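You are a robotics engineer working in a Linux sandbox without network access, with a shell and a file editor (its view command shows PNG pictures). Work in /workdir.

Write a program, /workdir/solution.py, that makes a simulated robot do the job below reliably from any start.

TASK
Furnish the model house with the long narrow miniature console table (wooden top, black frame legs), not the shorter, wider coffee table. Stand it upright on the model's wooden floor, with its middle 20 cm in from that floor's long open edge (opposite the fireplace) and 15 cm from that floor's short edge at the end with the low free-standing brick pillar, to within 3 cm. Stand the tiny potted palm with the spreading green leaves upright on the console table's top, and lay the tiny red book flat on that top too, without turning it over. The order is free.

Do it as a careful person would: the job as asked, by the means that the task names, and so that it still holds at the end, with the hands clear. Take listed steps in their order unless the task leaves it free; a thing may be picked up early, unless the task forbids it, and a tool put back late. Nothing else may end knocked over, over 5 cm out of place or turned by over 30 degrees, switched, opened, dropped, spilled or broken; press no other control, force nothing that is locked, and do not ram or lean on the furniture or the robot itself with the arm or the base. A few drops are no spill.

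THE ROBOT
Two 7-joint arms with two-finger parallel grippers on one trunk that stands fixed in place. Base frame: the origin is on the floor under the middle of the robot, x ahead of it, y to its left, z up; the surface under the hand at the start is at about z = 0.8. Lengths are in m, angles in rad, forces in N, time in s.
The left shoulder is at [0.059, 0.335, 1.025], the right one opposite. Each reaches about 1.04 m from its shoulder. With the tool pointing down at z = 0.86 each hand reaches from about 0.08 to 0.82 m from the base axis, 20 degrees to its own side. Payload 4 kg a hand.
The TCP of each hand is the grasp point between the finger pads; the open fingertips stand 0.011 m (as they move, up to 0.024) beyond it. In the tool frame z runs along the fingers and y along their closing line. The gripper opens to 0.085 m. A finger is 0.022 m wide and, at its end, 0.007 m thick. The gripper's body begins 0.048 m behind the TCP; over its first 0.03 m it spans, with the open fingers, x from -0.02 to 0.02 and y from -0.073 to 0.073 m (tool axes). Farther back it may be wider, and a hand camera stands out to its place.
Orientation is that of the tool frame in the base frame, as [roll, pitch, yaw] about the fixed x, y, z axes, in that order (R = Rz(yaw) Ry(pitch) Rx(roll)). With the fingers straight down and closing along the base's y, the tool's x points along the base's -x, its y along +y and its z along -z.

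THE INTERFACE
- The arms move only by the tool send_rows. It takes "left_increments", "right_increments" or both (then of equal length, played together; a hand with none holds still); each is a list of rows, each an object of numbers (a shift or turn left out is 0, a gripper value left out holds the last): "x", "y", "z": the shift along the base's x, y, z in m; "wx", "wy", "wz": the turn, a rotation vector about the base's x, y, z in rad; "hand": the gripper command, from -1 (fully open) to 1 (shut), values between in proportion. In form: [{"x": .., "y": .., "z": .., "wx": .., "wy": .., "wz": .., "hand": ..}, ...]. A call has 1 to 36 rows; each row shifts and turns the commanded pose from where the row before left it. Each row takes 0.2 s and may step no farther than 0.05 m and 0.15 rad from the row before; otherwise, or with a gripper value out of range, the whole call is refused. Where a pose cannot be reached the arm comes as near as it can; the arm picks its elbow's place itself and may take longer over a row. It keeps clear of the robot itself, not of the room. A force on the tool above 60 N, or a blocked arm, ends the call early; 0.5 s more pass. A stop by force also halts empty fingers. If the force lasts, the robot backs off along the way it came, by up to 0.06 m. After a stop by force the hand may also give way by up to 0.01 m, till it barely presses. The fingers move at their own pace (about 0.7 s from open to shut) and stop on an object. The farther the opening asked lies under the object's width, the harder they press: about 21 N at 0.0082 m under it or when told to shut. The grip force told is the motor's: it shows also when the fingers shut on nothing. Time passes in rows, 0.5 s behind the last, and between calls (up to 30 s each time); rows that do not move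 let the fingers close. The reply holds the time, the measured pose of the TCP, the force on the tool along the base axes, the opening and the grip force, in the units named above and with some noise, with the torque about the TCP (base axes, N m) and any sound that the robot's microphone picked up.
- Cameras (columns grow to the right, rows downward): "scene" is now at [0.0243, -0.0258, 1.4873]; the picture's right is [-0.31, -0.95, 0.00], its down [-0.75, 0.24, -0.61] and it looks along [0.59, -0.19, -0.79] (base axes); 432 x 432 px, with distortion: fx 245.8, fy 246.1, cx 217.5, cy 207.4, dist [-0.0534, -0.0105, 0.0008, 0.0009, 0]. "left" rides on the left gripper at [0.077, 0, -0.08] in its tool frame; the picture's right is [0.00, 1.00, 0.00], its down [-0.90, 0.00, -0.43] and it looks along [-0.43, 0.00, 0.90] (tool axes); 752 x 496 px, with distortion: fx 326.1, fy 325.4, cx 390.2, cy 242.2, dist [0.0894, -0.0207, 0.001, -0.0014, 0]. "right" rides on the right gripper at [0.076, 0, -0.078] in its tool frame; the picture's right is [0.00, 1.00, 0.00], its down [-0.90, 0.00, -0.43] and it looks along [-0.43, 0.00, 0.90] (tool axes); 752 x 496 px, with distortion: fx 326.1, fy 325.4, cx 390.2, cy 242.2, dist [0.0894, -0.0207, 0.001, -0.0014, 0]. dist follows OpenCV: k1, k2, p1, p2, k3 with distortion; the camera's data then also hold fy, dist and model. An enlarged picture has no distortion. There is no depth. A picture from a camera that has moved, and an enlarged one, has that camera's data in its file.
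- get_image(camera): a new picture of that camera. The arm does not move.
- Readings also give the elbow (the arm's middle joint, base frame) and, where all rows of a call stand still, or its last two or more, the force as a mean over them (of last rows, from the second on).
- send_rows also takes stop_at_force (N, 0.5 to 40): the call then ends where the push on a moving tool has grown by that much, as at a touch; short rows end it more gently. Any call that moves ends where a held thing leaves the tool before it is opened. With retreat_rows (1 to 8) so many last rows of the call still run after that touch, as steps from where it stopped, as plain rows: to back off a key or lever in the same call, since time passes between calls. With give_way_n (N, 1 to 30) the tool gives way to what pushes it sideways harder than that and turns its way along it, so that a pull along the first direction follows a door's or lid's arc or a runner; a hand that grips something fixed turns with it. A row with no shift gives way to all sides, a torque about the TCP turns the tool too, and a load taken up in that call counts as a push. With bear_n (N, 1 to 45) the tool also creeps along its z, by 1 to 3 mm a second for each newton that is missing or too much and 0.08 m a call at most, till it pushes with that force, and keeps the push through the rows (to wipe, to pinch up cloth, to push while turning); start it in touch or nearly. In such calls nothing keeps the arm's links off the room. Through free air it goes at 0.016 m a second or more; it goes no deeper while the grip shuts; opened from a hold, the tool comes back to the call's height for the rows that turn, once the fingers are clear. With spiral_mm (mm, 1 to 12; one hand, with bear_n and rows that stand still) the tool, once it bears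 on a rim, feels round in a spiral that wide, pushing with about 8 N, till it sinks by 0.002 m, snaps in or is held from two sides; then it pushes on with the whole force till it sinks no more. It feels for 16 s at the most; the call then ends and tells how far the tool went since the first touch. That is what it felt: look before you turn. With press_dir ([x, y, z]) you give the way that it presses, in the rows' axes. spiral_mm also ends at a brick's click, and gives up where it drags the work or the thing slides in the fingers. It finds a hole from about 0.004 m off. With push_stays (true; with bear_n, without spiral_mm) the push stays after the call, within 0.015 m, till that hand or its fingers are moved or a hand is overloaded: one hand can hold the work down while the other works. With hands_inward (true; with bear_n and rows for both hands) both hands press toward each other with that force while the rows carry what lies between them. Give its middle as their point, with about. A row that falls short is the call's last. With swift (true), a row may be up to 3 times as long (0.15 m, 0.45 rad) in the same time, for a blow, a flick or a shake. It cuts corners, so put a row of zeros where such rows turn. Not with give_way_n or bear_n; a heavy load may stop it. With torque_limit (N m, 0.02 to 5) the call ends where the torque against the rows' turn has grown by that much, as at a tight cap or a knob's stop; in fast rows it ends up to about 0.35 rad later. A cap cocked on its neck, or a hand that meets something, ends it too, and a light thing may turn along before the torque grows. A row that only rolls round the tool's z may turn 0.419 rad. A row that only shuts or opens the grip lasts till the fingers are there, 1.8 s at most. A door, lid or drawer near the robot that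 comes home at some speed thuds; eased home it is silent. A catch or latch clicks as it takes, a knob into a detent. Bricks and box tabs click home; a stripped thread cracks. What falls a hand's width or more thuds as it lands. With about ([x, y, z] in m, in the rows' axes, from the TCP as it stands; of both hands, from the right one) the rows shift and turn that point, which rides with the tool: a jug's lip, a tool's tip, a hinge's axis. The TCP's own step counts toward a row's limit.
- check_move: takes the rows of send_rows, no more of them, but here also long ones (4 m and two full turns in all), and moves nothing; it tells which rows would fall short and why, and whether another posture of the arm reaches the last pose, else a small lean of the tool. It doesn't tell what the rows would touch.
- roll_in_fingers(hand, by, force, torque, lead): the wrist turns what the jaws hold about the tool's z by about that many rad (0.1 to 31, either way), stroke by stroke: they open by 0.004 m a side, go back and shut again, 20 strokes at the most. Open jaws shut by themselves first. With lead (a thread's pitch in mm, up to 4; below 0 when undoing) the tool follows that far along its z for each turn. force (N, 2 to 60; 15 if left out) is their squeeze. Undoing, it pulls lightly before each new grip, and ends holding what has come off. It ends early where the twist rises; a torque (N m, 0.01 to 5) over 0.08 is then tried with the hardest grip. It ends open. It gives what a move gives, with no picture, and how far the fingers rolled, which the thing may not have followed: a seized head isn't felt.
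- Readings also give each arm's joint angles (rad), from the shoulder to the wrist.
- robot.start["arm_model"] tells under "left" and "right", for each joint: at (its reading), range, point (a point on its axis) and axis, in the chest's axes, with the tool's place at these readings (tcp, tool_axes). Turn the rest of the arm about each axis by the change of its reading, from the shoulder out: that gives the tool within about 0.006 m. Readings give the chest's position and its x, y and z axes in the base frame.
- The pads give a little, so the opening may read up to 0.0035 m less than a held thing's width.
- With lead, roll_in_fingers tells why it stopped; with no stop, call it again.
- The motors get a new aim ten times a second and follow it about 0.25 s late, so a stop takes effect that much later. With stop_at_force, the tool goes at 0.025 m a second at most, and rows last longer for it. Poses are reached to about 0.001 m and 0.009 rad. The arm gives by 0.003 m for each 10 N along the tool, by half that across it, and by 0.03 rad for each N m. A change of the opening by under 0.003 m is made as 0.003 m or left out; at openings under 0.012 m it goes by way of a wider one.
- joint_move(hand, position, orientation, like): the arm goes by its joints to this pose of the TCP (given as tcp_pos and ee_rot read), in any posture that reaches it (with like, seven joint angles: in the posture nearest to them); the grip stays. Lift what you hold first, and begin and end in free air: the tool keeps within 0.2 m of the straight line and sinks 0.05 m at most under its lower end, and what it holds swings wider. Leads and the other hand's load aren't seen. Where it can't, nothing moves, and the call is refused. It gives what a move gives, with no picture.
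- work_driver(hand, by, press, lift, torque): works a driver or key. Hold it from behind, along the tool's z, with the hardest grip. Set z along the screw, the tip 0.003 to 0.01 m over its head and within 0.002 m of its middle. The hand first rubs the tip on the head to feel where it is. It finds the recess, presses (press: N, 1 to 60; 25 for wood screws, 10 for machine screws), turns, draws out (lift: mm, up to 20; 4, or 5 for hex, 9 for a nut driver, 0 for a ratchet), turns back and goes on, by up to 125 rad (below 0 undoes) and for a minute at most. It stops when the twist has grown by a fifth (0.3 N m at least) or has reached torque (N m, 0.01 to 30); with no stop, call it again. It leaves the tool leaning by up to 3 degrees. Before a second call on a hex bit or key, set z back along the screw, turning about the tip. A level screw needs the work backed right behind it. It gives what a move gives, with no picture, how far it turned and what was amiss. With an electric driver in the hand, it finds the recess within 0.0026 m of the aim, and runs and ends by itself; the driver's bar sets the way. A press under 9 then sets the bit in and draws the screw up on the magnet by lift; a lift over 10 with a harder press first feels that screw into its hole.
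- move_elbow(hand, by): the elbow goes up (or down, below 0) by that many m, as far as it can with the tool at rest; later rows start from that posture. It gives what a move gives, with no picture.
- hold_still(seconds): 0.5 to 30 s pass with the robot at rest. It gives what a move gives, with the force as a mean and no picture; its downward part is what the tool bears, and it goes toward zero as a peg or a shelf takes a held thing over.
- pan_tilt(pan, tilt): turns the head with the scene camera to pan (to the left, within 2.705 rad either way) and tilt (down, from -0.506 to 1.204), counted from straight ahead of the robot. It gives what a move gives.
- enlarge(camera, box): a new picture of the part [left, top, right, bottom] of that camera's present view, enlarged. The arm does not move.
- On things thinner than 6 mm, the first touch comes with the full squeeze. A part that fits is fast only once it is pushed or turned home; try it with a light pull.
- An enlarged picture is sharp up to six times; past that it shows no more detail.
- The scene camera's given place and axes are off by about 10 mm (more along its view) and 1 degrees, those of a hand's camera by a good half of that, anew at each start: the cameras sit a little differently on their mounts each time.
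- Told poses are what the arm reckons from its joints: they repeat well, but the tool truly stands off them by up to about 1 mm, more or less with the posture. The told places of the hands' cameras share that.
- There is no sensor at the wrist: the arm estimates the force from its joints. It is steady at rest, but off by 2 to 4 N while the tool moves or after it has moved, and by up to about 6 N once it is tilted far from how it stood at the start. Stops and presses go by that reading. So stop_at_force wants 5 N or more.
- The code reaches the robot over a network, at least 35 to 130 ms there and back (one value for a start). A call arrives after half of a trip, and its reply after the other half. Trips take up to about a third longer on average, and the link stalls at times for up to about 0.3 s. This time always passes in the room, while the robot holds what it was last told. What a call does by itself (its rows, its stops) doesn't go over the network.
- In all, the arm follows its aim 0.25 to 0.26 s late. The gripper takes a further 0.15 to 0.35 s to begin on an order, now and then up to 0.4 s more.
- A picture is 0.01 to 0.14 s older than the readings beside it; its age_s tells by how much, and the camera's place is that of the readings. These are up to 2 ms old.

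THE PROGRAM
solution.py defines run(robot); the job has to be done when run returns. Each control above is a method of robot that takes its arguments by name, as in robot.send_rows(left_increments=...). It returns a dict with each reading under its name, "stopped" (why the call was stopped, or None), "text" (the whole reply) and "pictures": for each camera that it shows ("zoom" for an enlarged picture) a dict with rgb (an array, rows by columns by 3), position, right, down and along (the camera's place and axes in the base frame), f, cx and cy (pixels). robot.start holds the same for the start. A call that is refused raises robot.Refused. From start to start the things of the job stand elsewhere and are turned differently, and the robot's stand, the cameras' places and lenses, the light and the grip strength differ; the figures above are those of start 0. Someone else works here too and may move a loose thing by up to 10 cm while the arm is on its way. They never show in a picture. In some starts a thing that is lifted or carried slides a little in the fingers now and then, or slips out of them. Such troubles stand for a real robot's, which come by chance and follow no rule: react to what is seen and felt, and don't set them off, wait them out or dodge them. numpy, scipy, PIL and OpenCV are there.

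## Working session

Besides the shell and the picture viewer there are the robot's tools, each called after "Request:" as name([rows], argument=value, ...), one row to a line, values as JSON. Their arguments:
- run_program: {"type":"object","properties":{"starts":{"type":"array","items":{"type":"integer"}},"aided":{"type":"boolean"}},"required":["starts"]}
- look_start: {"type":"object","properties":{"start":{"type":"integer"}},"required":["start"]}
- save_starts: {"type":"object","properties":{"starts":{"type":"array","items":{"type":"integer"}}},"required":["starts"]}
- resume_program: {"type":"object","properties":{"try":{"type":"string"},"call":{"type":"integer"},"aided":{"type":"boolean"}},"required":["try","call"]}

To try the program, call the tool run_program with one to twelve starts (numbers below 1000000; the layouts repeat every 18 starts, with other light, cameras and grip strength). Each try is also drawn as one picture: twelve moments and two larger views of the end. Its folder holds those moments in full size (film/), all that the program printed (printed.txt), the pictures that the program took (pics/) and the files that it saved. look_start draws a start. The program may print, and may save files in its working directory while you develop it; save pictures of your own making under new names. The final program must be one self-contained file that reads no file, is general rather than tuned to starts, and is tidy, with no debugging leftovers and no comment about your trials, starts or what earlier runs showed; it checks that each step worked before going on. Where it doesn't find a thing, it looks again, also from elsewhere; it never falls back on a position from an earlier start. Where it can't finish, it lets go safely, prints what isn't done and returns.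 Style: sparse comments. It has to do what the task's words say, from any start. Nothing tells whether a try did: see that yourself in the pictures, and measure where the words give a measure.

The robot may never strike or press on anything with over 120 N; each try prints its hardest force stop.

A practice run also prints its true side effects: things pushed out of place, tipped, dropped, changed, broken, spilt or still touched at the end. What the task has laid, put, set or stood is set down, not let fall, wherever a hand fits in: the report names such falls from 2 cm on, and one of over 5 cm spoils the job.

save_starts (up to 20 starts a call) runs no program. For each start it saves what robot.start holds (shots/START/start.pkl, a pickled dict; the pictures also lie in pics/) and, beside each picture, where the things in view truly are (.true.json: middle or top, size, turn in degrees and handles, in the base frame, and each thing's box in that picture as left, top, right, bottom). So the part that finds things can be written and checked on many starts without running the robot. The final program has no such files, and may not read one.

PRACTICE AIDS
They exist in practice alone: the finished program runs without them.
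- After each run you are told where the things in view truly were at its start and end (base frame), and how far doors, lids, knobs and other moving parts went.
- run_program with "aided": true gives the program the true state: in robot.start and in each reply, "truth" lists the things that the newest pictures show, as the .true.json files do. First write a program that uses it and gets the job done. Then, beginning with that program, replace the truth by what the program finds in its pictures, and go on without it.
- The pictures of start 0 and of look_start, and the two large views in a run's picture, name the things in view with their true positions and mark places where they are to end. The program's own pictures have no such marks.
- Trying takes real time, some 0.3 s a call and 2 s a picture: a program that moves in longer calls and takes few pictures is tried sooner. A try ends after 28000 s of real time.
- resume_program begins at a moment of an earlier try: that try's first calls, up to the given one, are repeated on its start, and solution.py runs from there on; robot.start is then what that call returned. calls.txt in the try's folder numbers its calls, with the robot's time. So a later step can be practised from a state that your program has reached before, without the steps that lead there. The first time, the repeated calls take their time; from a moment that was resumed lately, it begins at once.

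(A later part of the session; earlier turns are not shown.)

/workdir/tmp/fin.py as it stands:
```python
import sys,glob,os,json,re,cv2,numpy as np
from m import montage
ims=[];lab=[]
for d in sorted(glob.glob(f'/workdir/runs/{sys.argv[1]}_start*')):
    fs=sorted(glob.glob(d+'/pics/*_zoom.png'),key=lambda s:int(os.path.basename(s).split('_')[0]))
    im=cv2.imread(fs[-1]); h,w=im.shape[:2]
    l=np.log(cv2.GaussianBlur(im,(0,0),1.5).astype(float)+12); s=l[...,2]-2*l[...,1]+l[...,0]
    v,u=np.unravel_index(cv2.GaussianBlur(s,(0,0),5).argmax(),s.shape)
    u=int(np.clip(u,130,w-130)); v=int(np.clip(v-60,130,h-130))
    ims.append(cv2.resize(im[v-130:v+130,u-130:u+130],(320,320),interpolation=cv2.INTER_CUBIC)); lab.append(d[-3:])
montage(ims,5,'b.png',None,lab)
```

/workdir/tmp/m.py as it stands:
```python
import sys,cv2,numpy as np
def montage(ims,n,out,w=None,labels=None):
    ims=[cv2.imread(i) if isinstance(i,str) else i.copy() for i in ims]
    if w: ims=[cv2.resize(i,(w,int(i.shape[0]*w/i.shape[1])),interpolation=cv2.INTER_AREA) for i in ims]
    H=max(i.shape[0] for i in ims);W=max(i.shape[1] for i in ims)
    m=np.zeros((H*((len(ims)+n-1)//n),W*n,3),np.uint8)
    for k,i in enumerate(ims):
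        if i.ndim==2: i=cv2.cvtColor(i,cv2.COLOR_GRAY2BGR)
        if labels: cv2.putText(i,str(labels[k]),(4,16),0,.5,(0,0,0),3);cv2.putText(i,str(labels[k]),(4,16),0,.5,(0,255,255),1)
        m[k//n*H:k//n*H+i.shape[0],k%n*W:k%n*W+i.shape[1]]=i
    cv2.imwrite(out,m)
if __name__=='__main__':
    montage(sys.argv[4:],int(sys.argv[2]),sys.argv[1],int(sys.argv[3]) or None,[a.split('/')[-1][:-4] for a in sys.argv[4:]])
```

View /workdir/tmp/b.png

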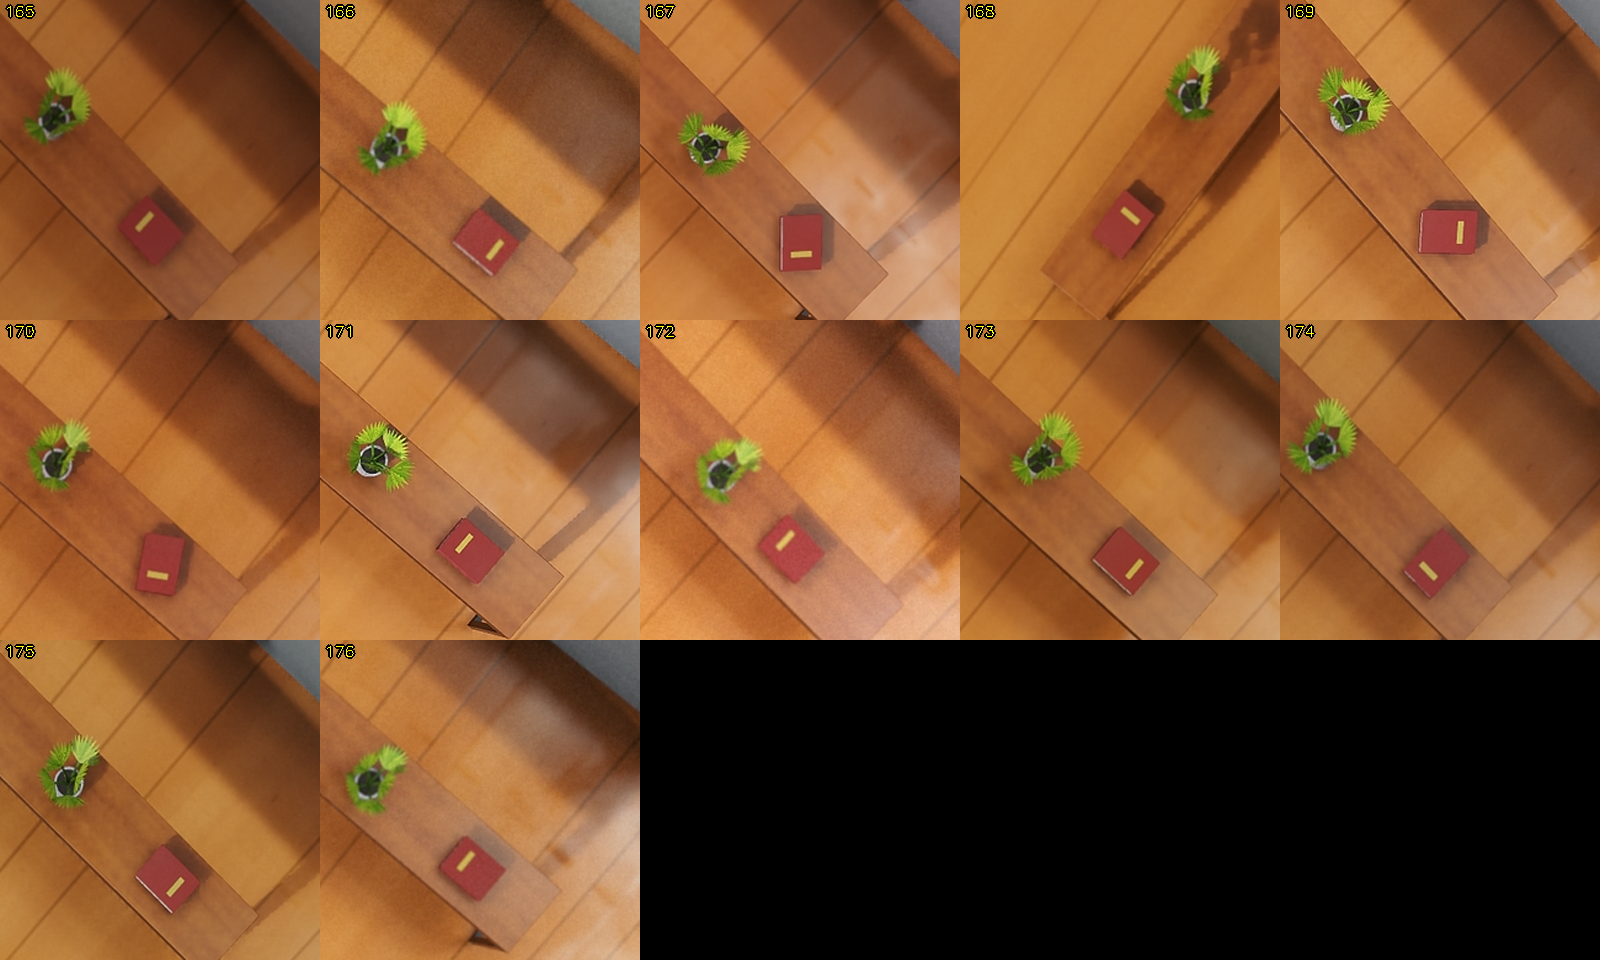

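View /workdir/runs/042_start171/film.png

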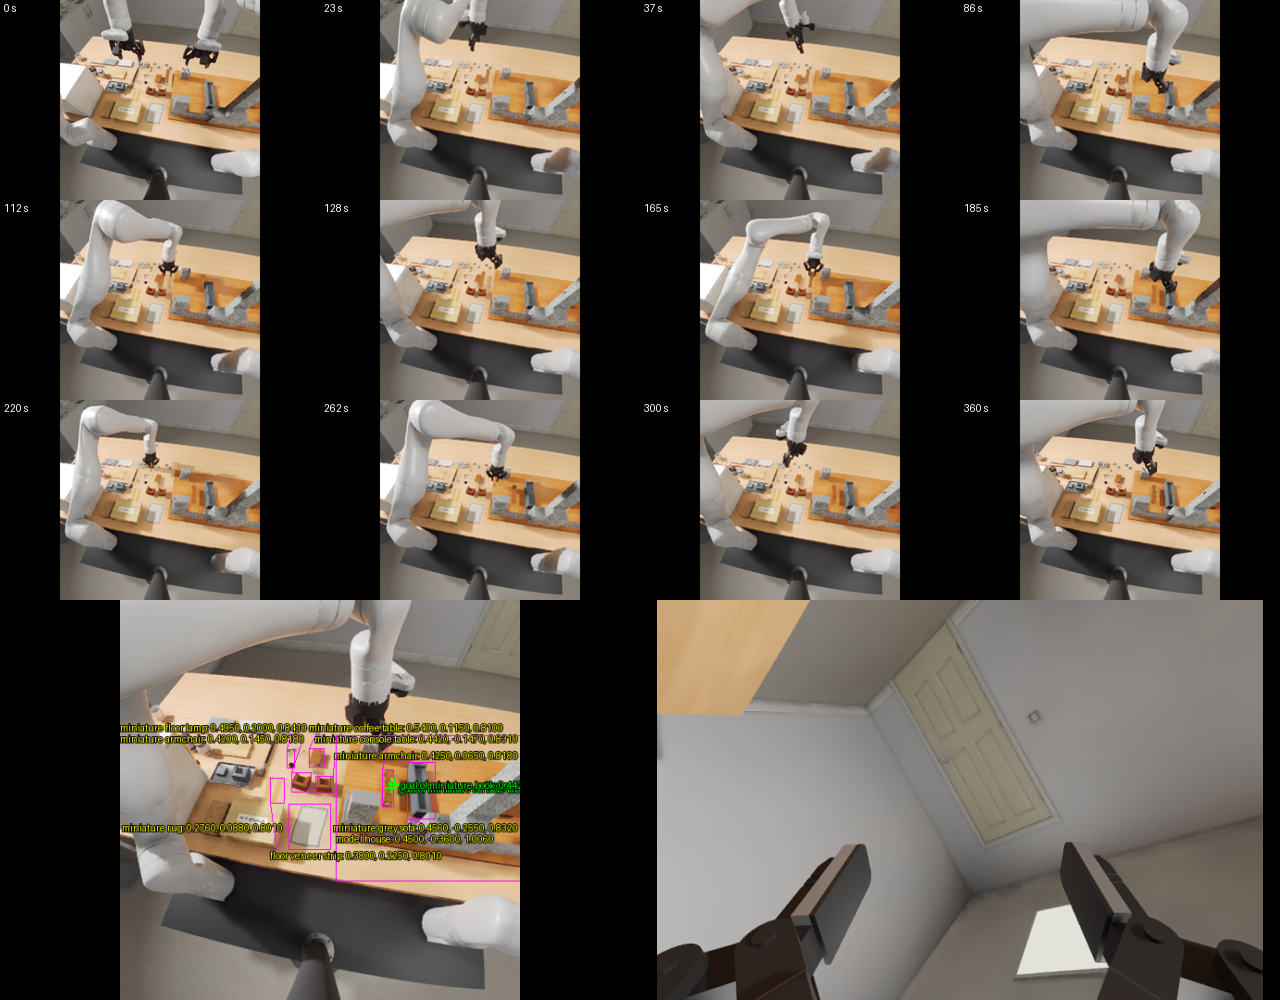

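```bash
cd /workdir/tmp; python - <<'E'
import glob,os,json,cv2
from m import montage
d='/workdir/runs/042_start171'
fs=sorted(glob.glob(d+'/pics/*_zoom.png'),key=lambda s:int(os.path.basename(s).split('_')[0]))
ks=[26,27,35,36]
montage([cv2.imread(fs[k]) for k in ks],4,'a.png',380,[str(k) for k in ks])
E
```

```text
(no output)
```

View /workdir/tmp/a.png

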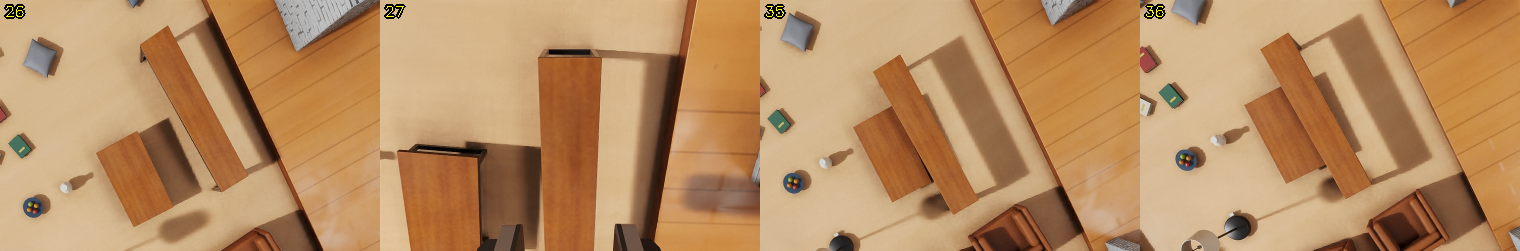

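Request:
run_program(starts=[177,178,179,180,181,182])

```text
start 177: the program ran to its end; ended at 501 s after 268 calls; force stops 0; side effects: none; picture: runs/043_start177/film.png
truly, at the start (base frame, m): miniature console table middle [0.56, 0.013, 0.818], turned 92.0 degrees; model right room floor top [0.435, -0.15, 0.812], turned 90.0 degrees; miniature potted palm middle [0.638, 0.135, 0.811], turned 30.0 degrees; miniature console top top [0.56, 0.013, 0.837], turned 92.0 degrees; miniature book middle [0.609, 0.187, 0.802], turned -150.0 degrees; miniature box tree middle [0.303, -0.313, 0.928], turned 90.0 degrees; keep box lid middle [0.244, 0.2, 0.858], turned to -0.0 degrees (shut 0.0, open 105.0); resin armchair print middle [0.415, 0.311, 0.822], turned -180.0 degrees; miniature floor lamp middle [0.495, 0.15, 0.841], turned 90.0 degrees; floor veneer strip middle [0.38, 0.207, 0.801], turned -178.0 degrees; floor veneer strip middle [0.38, 0.175, 0.801], turned -180.0 degrees; miniature grey sofa middle [0.456, -0.305, 0.832], turned 94.0 degrees; miniature armchair middle [0.42, 0.095, 0.818], turned 170.0 degrees; soft dusting brush middle [0.525, 0.246, 0.805], turned 179.0 degrees; miniature log middle [0.313, -0.32, 0.844], turned 90.0 degrees; steel drip tray middle [0.415, 0.346, 0.806], turned 90.0 degrees
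truly, at the end (base frame, m): miniature console table middle [0.45, -0.197, 0.831], turned 90.0 degrees; model right room floor top [0.435, -0.15, 0.812], turned 90.0 degrees; miniature potted palm middle [0.456, -0.196, 0.86], turned 7.0 degrees; miniature console top top [0.45, -0.197, 0.849], turned 90.0 degrees; miniature book middle [0.415, -0.195, 0.851], turned -180.0 degrees; miniature armchair middle [0.425, 0.015, 0.818], turned -175.0 degrees; miniature coffee table middle [0.54, 0.065, 0.81], turned 87.0 degrees; miniature armchair middle [0.42, 0.095, 0.818], turned 170.0 degrees; miniature grey sofa middle [0.456, -0.305, 0.832], turned 94.0 degrees; miniature rug middle [0.276, 0.038, 0.801], its own corners [[0.346, -0.017, 0.801], [0.347, 0.082, 0.801], [0.208, 0.09, 0.801], [0.207, -0.008, 0.801]], 100% lying open; miniature floor lamp middle [0.495, 0.15, 0.841], turned 90.0 degrees; miniature cushion middle [0.668, -0.008, 0.804], turned 102.0 degrees; miniature vase middle [0.565, 0.12, 0.808], turned 90.0 degrees; model house middle [0.45, -0.41, 1.006], turned 90.0 degrees; miniature fruit bowl middle [0.565, 0.155, 0.804], turned 90.0 degrees; floor veneer strip middle [0.38, 0.175, 0.801], turned -180.0 degrees
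truly, parts that move: keep box lid turns from 0 (shut) to 105 (open) degrees: -0 at the start, -0 to -0 on the way, -0 at the end; miniature lamp switch slides from 0 (shut) to 4 (open) mm: 0 at the start, 0 to 0 on the way, 0 at the end
Setback: the red book slipped out
Setback: the red book slipped out
Done.

start 178: the program ran to its end; ended at 300 s after 157 calls; force stops 0; side effects: none; picture: runs/043_start178/film.png
truly, at the start (base frame, m): miniature console table middle [0.541, 0.248, 0.818], turned 92.0 degrees; model right room floor top [0.435, -0.1, 0.812], turned 90.0 degrees; miniature potted palm middle [0.619, 0.059, 0.811], turned 58.0 degrees; miniature console top top [0.541, 0.248, 0.837], turned 92.0 degrees; miniature book middle [0.617, 0.023, 0.802], turned -90.0 degrees; miniature grey sofa middle [0.457, -0.255, 0.832], turned 94.0 degrees; miniature armchair middle [0.425, 0.065, 0.818], turned -175.0 degrees; miniature log middle [0.313, -0.27, 0.844], turned 90.0 degrees; miniature log middle [0.312, -0.278, 0.847], turned 90.0 degrees; miniature log middle [0.311, -0.265, 0.834], turned 90.0 degrees; miniature floor lamp middle [0.495, 0.2, 0.841], turned 90.0 degrees; miniature log middle [0.311, -0.285, 0.844], turned 90.0 degrees; miniature log middle [0.313, -0.284, 0.835], turned 90.0 degrees; miniature armchair middle [0.42, 0.145, 0.818], turned 170.0 degrees; model house middle [0.45, -0.36, 1.006], turned 90.0 degrees; keep box lid middle [0.244, 0.25, 0.858], turned to -0.0 degrees (shut 0.0, open 105.0)
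truly, at the end (base frame, m): miniature console table middle [0.449, -0.147, 0.831], turned 90.0 degrees; model right room floor top [0.435, -0.1, 0.812], turned 90.0 degrees; miniature potted palm middle [0.46, -0.147, 0.86], turned 116.0 degrees; miniature console top top [0.449, -0.147, 0.849], turned 90.0 degrees; miniature book middle [0.439, -0.147, 0.851], turned 0.0 degrees; miniature armchair middle [0.425, 0.065, 0.818], turned -175.0 degrees; miniature rug middle [0.276, 0.088, 0.801], its own corners [[0.346, 0.034, 0.801], [0.346, 0.132, 0.801], [0.208, 0.14, 0.801], [0.207, 0.042, 0.801]], 100% lying open; miniature armchair middle [0.42, 0.145, 0.818], turned 170.0 degrees; miniature grey sofa middle [0.457, -0.255, 0.832], turned 94.0 degrees; miniature coffee table middle [0.54, 0.115, 0.81], turned 87.0 degrees; miniature floor lamp middle [0.495, 0.2, 0.841], turned 90.0 degrees; model house middle [0.45, -0.36, 1.006], turned 90.0 degrees; floor veneer strip middle [0.38, 0.225, 0.801], turned -180.0 degrees; miniature vase middle [0.565, 0.17, 0.808], turned 90.0 degrees; keep box lid middle [0.244, 0.25, 0.858], turned to -0.0 degrees (shut 0.0, open 105.0); miniature cushion middle [0.668, 0.042, 0.804], turned 102.0 degrees
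truly, parts that move: keep box lid turns from 0 (shut) to 105 (open) degrees: -0 at the start, -0 to -0 on the way, -0 at the end; miniature lamp switch slides from 0 (shut) to 4 (open) mm: 0 at the start, 0 to 0 on the way, 0 at the end
Setback: the console table is no longer where it was seen
Done.

start 179: the program ran to its end; ended at 289 s after 164 calls; force stops 0; side effects: none; picture: runs/043_start179/film.png
truly, at the start (base frame, m): miniature console table middle [0.625, -0.02, 0.818], turned 92.0 degrees; model right room floor top [0.485, -0.15, 0.812], turned 90.0 degrees; miniature potted palm middle [0.54, 0.013, 0.811], turned 180.0 degrees; miniature console top top [0.625, -0.02, 0.837], turned 92.0 degrees; miniature book middle [0.645, 0.146, 0.802], turned -13.0 degrees; miniature floor lamp middle [0.545, 0.15, 0.841], turned 90.0 degrees; soft dusting brush middle [0.575, 0.246, 0.805], turned 179.0 degrees; resin armchair print middle [0.465, 0.311, 0.822], turned -180.0 degrees; floor veneer strip middle [0.43, 0.207, 0.801], turned -178.0 degrees; floor veneer strip middle [0.43, 0.175, 0.801], turned -180.0 degrees; miniature armchair middle [0.47, 0.095, 0.818], turned 170.0 degrees; miniature box tree middle [0.353, -0.313, 0.928], turned 90.0 degrees; miniature fruit bowl middle [0.615, 0.155, 0.804], turned 90.0 degrees; steel drip tray middle [0.465, 0.346, 0.806], turned 90.0 degrees; keep box lid middle [0.294, 0.2, 0.858], turned to -0.0 degrees (shut 0.0, open 105.0); miniature vase middle [0.615, 0.12, 0.808], turned 90.0 degrees
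truly, at the end (base frame, m): miniature console table middle [0.497, -0.199, 0.831], turned 89.0 degrees; model right room floor top [0.485, -0.15, 0.812], turned 90.0 degrees; miniature potted palm middle [0.502, -0.199, 0.86], turned -164.0 degrees; miniature console top top [0.497, -0.199, 0.849], turned 89.0 degrees; miniature book middle [0.472, -0.199, 0.851], turned -1.0 degrees; miniature armchair middle [0.475, 0.015, 0.818], turned -175.0 degrees; miniature rug middle [0.326, 0.038, 0.801], its own corners [[0.396, -0.016, 0.801], [0.396, 0.082, 0.801], [0.258, 0.09, 0.801], [0.257, -0.008, 0.801]], 100% lying open; miniature armchair middle [0.47, 0.095, 0.818], turned 170.0 degrees; miniature grey sofa middle [0.507, -0.305, 0.832], turned 94.0 degrees; miniature coffee table middle [0.59, 0.065, 0.81], turned 87.0 degrees; miniature floor lamp middle [0.545, 0.15, 0.841], turned 90.0 degrees; model house middle [0.5, -0.41, 1.006], turned 90.0 degrees; floor veneer strip middle [0.43, 0.175, 0.801], turned -180.0 degrees; miniature vase middle [0.615, 0.12, 0.808], turned 90.0 degrees; keep box lid middle [0.294, 0.2, 0.858], turned to -0.0 degrees (shut 0.0, open 105.0); floor veneer strip middle [0.43, 0.207, 0.801], turned -178.0 degrees
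truly, parts that move: keep box lid turns from 0 (shut) to 105 (open) degrees: -0 at the start, -0 to -0 on the way, -0 at the end; miniature lamp switch slides from 0 (shut) to 4 (open) mm: 0 at the start, 0 to 0 on the way, 0 at the end; curing box door turns from 0 (shut) to 115 (open) degrees: 0 at the start, 0 to 0 on the way, 0 at the end
Setback: the console table is no longer where it was seen
Done.

start 180: the program ran to its end; ended at 434 s after 240 calls; force stops 0; side effects: none; picture: runs/043_start180/film.png
truly, at the start (base frame, m): miniature console table middle [0.61, 0.0, 0.818], turned 92.0 degrees; model right room floor top [0.485, -0.15, 0.812], turned 90.0 degrees; miniature potted palm middle [0.549, 0.114, 0.811], turned -29.0 degrees; miniature console top top [0.61, 0.0, 0.837], turned 92.0 degrees; miniature book middle [0.461, 0.152, 0.802], turned -50.0 degrees; miniature grey sofa middle [0.507, -0.305, 0.832], turned 94.0 degrees; miniature log middle [0.363, -0.32, 0.844], turned 90.0 degrees; miniature floor lamp middle [0.545, 0.15, 0.841], turned 90.0 degrees; miniature log middle [0.362, -0.328, 0.847], turned 90.0 degrees; model house middle [0.5, -0.41, 1.006], turned 90.0 degrees; miniature log middle [0.361, -0.315, 0.834], turned 90.0 degrees; miniature log middle [0.364, -0.327, 0.834], turned 90.0 degrees; resin armchair print middle [0.465, 0.311, 0.822], turned -180.0 degrees; miniature log middle [0.363, -0.334, 0.835], turned 90.0 degrees; soft dusting brush middle [0.575, 0.246, 0.805], turned 179.0 degrees; miniature log middle [0.362, -0.34, 0.834], turned 90.0 degrees
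truly, at the end (base frame, m): miniature console table middle [0.5, -0.196, 0.831], turned 90.0 degrees; model right room floor top [0.485, -0.15, 0.812], turned 90.0 degrees; miniature potted palm middle [0.504, -0.196, 0.86], turned 103.0 degrees; miniature console top top [0.5, -0.196, 0.849], turned 90.0 degrees; miniature book middle [0.464, -0.196, 0.851], turned 45.0 degrees; miniature armchair middle [0.475, 0.015, 0.818], turned -175.0 degrees; miniature rug middle [0.326, 0.038, 0.801], its own corners [[0.396, -0.016, 0.801], [0.396, 0.082, 0.801], [0.258, 0.09, 0.801], [0.257, -0.008, 0.801]], 100% lying open; miniature armchair middle [0.47, 0.095, 0.818], turned 170.0 degrees; miniature grey sofa middle [0.507, -0.305, 0.832], turned 94.0 degrees; miniature coffee table middle [0.59, 0.065, 0.81], turned 87.0 degrees; miniature floor lamp middle [0.545, 0.15, 0.841], turned 90.0 degrees; model house middle [0.5, -0.41, 1.006], turned 90.0 degrees; floor veneer strip middle [0.43, 0.175, 0.801], turned -180.0 degrees; miniature vase middle [0.615, 0.12, 0.808], turned 90.0 degrees; keep box lid middle [0.294, 0.2, 0.858], turned to -0.0 degrees (shut 0.0, open 105.0); floor veneer strip middle [0.43, 0.207, 0.801], turned -178.0 degrees
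truly, parts that move: miniature lamp switch slides from 0 (shut) to 4 (open) mm: 0 at the start, 0 to 0 on the way, 0 at the end; keep box lid turns from 0 (shut) to 105 (open) degrees: -0 at the start, -0 to -0 on the way, -0 at the end; curing box door turns from 0 (shut) to 115 (open) degrees: 0 at the start, 0 to 0 on the way, 0 at the end
Setback: the potted palm is no longer where it was seen
Done.

start 181: the program ran to its end; ended at 298 s after 164 calls; force stops 0; side effects: none; picture: runs/043_start181/film.png
truly, at the start (base frame, m): miniature console table middle [0.625, 0.047, 0.818], turned 92.0 degrees; model right room floor top [0.485, -0.1, 0.812], turned 90.0 degrees; miniature potted palm middle [0.651, 0.095, 0.811], turned -167.0 degrees; miniature console top top [0.625, 0.047, 0.837], turned 92.0 degrees; miniature book middle [0.529, 0.161, 0.802], turned -22.0 degrees; miniature grey sofa middle [0.507, -0.255, 0.832], turned 94.0 degrees; miniature floor lamp middle [0.545, 0.2, 0.841], turned 90.0 degrees; floor veneer strip middle [0.43, 0.257, 0.801], turned -178.0 degrees; floor veneer strip middle [0.43, 0.225, 0.801], turned -180.0 degrees; miniature armchair middle [0.47, 0.145, 0.818], turned 170.0 degrees; resin armchair print middle [0.465, 0.361, 0.822], turned -180.0 degrees; soft dusting brush middle [0.575, 0.296, 0.805], turned 179.0 degrees; miniature lamp switch middle [0.557, 0.198, 0.803], slid to 0.0 (shut 0.0, open 0.004); model house middle [0.5, -0.36, 1.006], turned 90.0 degrees; keep box lid middle [0.294, 0.25, 0.858], turned to -0.0 degrees (shut 0.0, open 105.0); miniature fruit bowl middle [0.615, 0.205, 0.804], turned 90.0 degrees
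truly, at the end (base frame, m): miniature console table middle [0.499, -0.145, 0.831], turned 90.0 degrees; model right room floor top [0.485, -0.1, 0.812], turned 90.0 degrees; miniature potted palm middle [0.518, -0.145, 0.86], turned -173.0 degrees; miniature console top top [0.499, -0.145, 0.849], turned 90.0 degrees; miniature book middle [0.465, -0.145, 0.851], turned -90.0 degrees; miniature armchair middle [0.475, 0.065, 0.818], turned -175.0 degrees; miniature rug middle [0.326, 0.088, 0.801], its own corners [[0.396, 0.034, 0.801], [0.396, 0.132, 0.801], [0.258, 0.14, 0.801], [0.257, 0.042, 0.801]], 100% lying open; miniature armchair middle [0.47, 0.145, 0.818], turned 170.0 degrees; miniature grey sofa middle [0.507, -0.255, 0.832], turned 94.0 degrees; miniature coffee table middle [0.59, 0.115, 0.81], turned 87.0 degrees; miniature floor lamp middle [0.545, 0.2, 0.841], turned 90.0 degrees; model house middle [0.5, -0.36, 1.006], turned 90.0 degrees; floor veneer strip middle [0.43, 0.225, 0.801], turned -180.0 degrees; keep box lid middle [0.294, 0.25, 0.858], turned to -0.0 degrees (shut 0.0, open 105.0); miniature vase middle [0.615, 0.17, 0.808], turned 90.0 degrees; floor veneer strip middle [0.43, 0.257, 0.801], turned -178.0 degrees
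truly, parts that move: miniature lamp switch slides from 0 (shut) to 4 (open) mm: 0 at the start, 0 to 0 on the way, 0 at the end; keep box lid turns from 0 (shut) to 105 (open) degrees: -0 at the start, -0 to -0 on the way, -0 at the end
Setback: the console table is no longer where it was seen
Done.

start 182: the program ran to its end; ended at 282 s after 138 calls; force stops 0; side effects: none; picture: runs/043_start182/film.png
truly, at the start (base frame, m): miniature console table middle [0.557, 0.082, 0.818], turned 92.0 degrees; model right room floor top [0.435, -0.05, 0.812], turned 90.0 degrees; miniature potted palm middle [0.517, 0.291, 0.811], turned 74.0 degrees; miniature console top top [0.557, 0.082, 0.837], turned 92.0 degrees; miniature book middle [0.473, 0.162, 0.802], turned -39.0 degrees; miniature grey sofa middle [0.456, -0.205, 0.832], turned 94.0 degrees; model house middle [0.45, -0.31, 1.006], turned 90.0 degrees; miniature log middle [0.313, -0.22, 0.844], turned 90.0 degrees; miniature log middle [0.311, -0.228, 0.847], turned 90.0 degrees; miniature log middle [0.31, -0.235, 0.844], turned 90.0 degrees; miniature log middle [0.31, -0.215, 0.834], turned 90.0 degrees; miniature log middle [0.313, -0.234, 0.835], turned 90.0 degrees; miniature log middle [0.313, -0.227, 0.834], turned 90.0 degrees; keep box lid middle [0.244, 0.3, 0.858], turned to -0.0 degrees (shut 0.0, open 105.0); miniature armchair middle [0.42, 0.195, 0.818], turned 170.0 degrees; miniature floor lamp middle [0.495, 0.25, 0.841], turned 90.0 degrees
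truly, at the end (base frame, m): miniature console table middle [0.45, -0.097, 0.831], turned 90.0 degrees; model right room floor top [0.435, -0.05, 0.812], turned 90.0 degrees; miniature potted palm middle [0.47, -0.098, 0.86], turned 26.0 degrees; miniature console top top [0.45, -0.097, 0.849], turned 90.0 degrees; miniature book middle [0.414, -0.097, 0.851], turned 90.0 degrees; miniature armchair middle [0.425, 0.115, 0.818], turned -175.0 degrees; miniature armchair middle [0.42, 0.195, 0.818], turned 170.0 degrees; miniature coffee table middle [0.54, 0.165, 0.81], turned 87.0 degrees; miniature rug middle [0.276, 0.138, 0.801], its own corners [[0.346, 0.083, 0.801], [0.347, 0.182, 0.801], [0.208, 0.19, 0.801], [0.207, 0.092, 0.801]], 100% lying open; miniature grey sofa middle [0.456, -0.205, 0.832], turned 94.0 degrees; miniature floor lamp middle [0.495, 0.25, 0.841], turned 90.0 degrees; miniature vase middle [0.565, 0.22, 0.808], turned 90.0 degrees; floor veneer strip middle [0.38, 0.275, 0.801], turned -180.0 degrees; model house middle [0.45, -0.31, 1.006], turned 90.0 degrees; miniature cushion middle [0.668, 0.092, 0.804], turned 102.0 degrees; miniature fruit bowl middle [0.565, 0.255, 0.804], turned 90.0 degrees
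truly, parts that move: keep box lid turns from 0 (shut) to 105 (open) degrees: -0 at the start, -0 to -0 on the way, -0 at the end; miniature lamp switch slides from 0 (shut) to 4 (open) mm: 0 at the start, 0 to 0 on the way, 0 at the end
Done.
```

```bash
cd /workdir/tmp; python fin.py 043; cmp ../solution.py final_v4.py && echo same; cat ../runs/04[23]_start*/printed.txt | cut -c1-60 | sort | uniq -c; grep -l slipped ../runs/04[23]_start*/printed.txt | wc -l
```

```text
same
     18 Done.
      8 Setback: the console table is no longer where it was seen
      1 Setback: the fingers missed the red book
      1 Setback: the hand did not get there: stopped in row 9 (left 
      1 Setback: the looks at the console table disagree
      1 Setback: the potted palm is no longer where it was seen
      1 Setback: the red book is no longer where it was seen
      7 Setback: the red book slipped out
4
```

View /workdir/tmp/b.png

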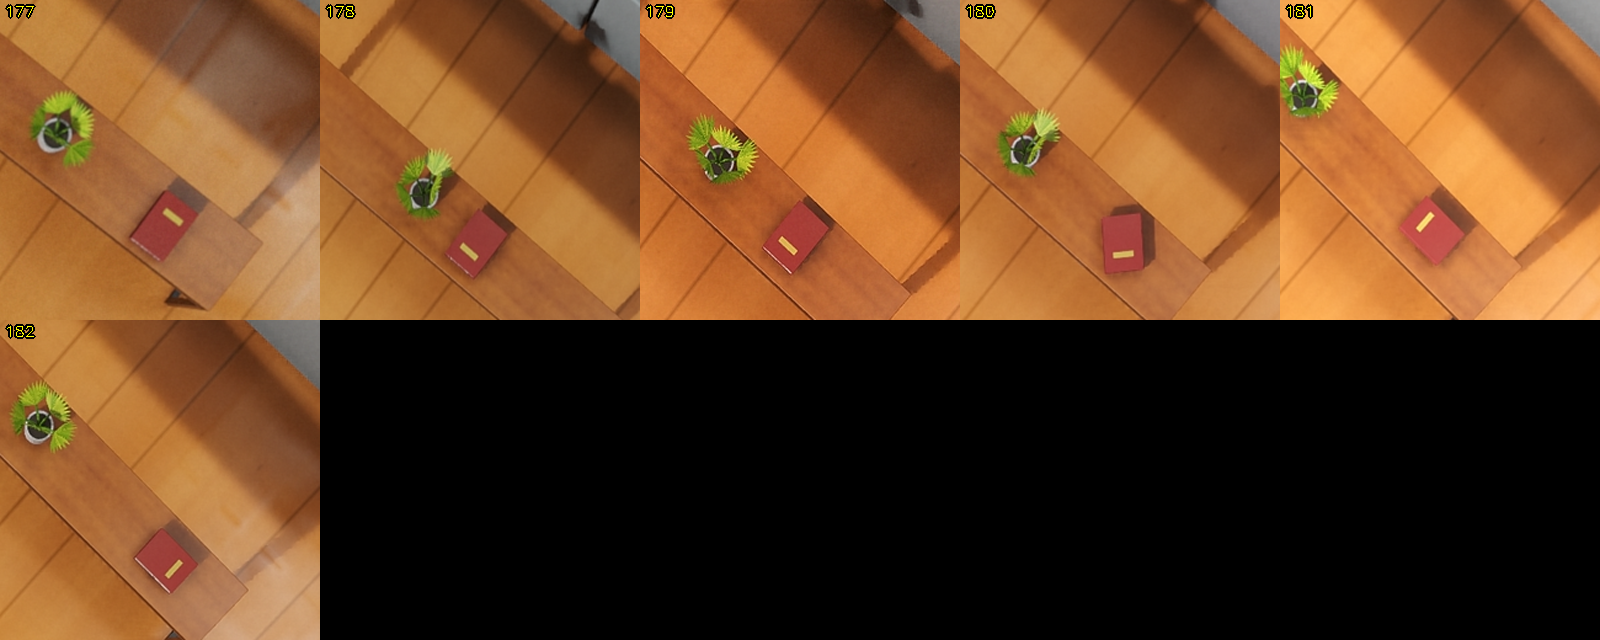

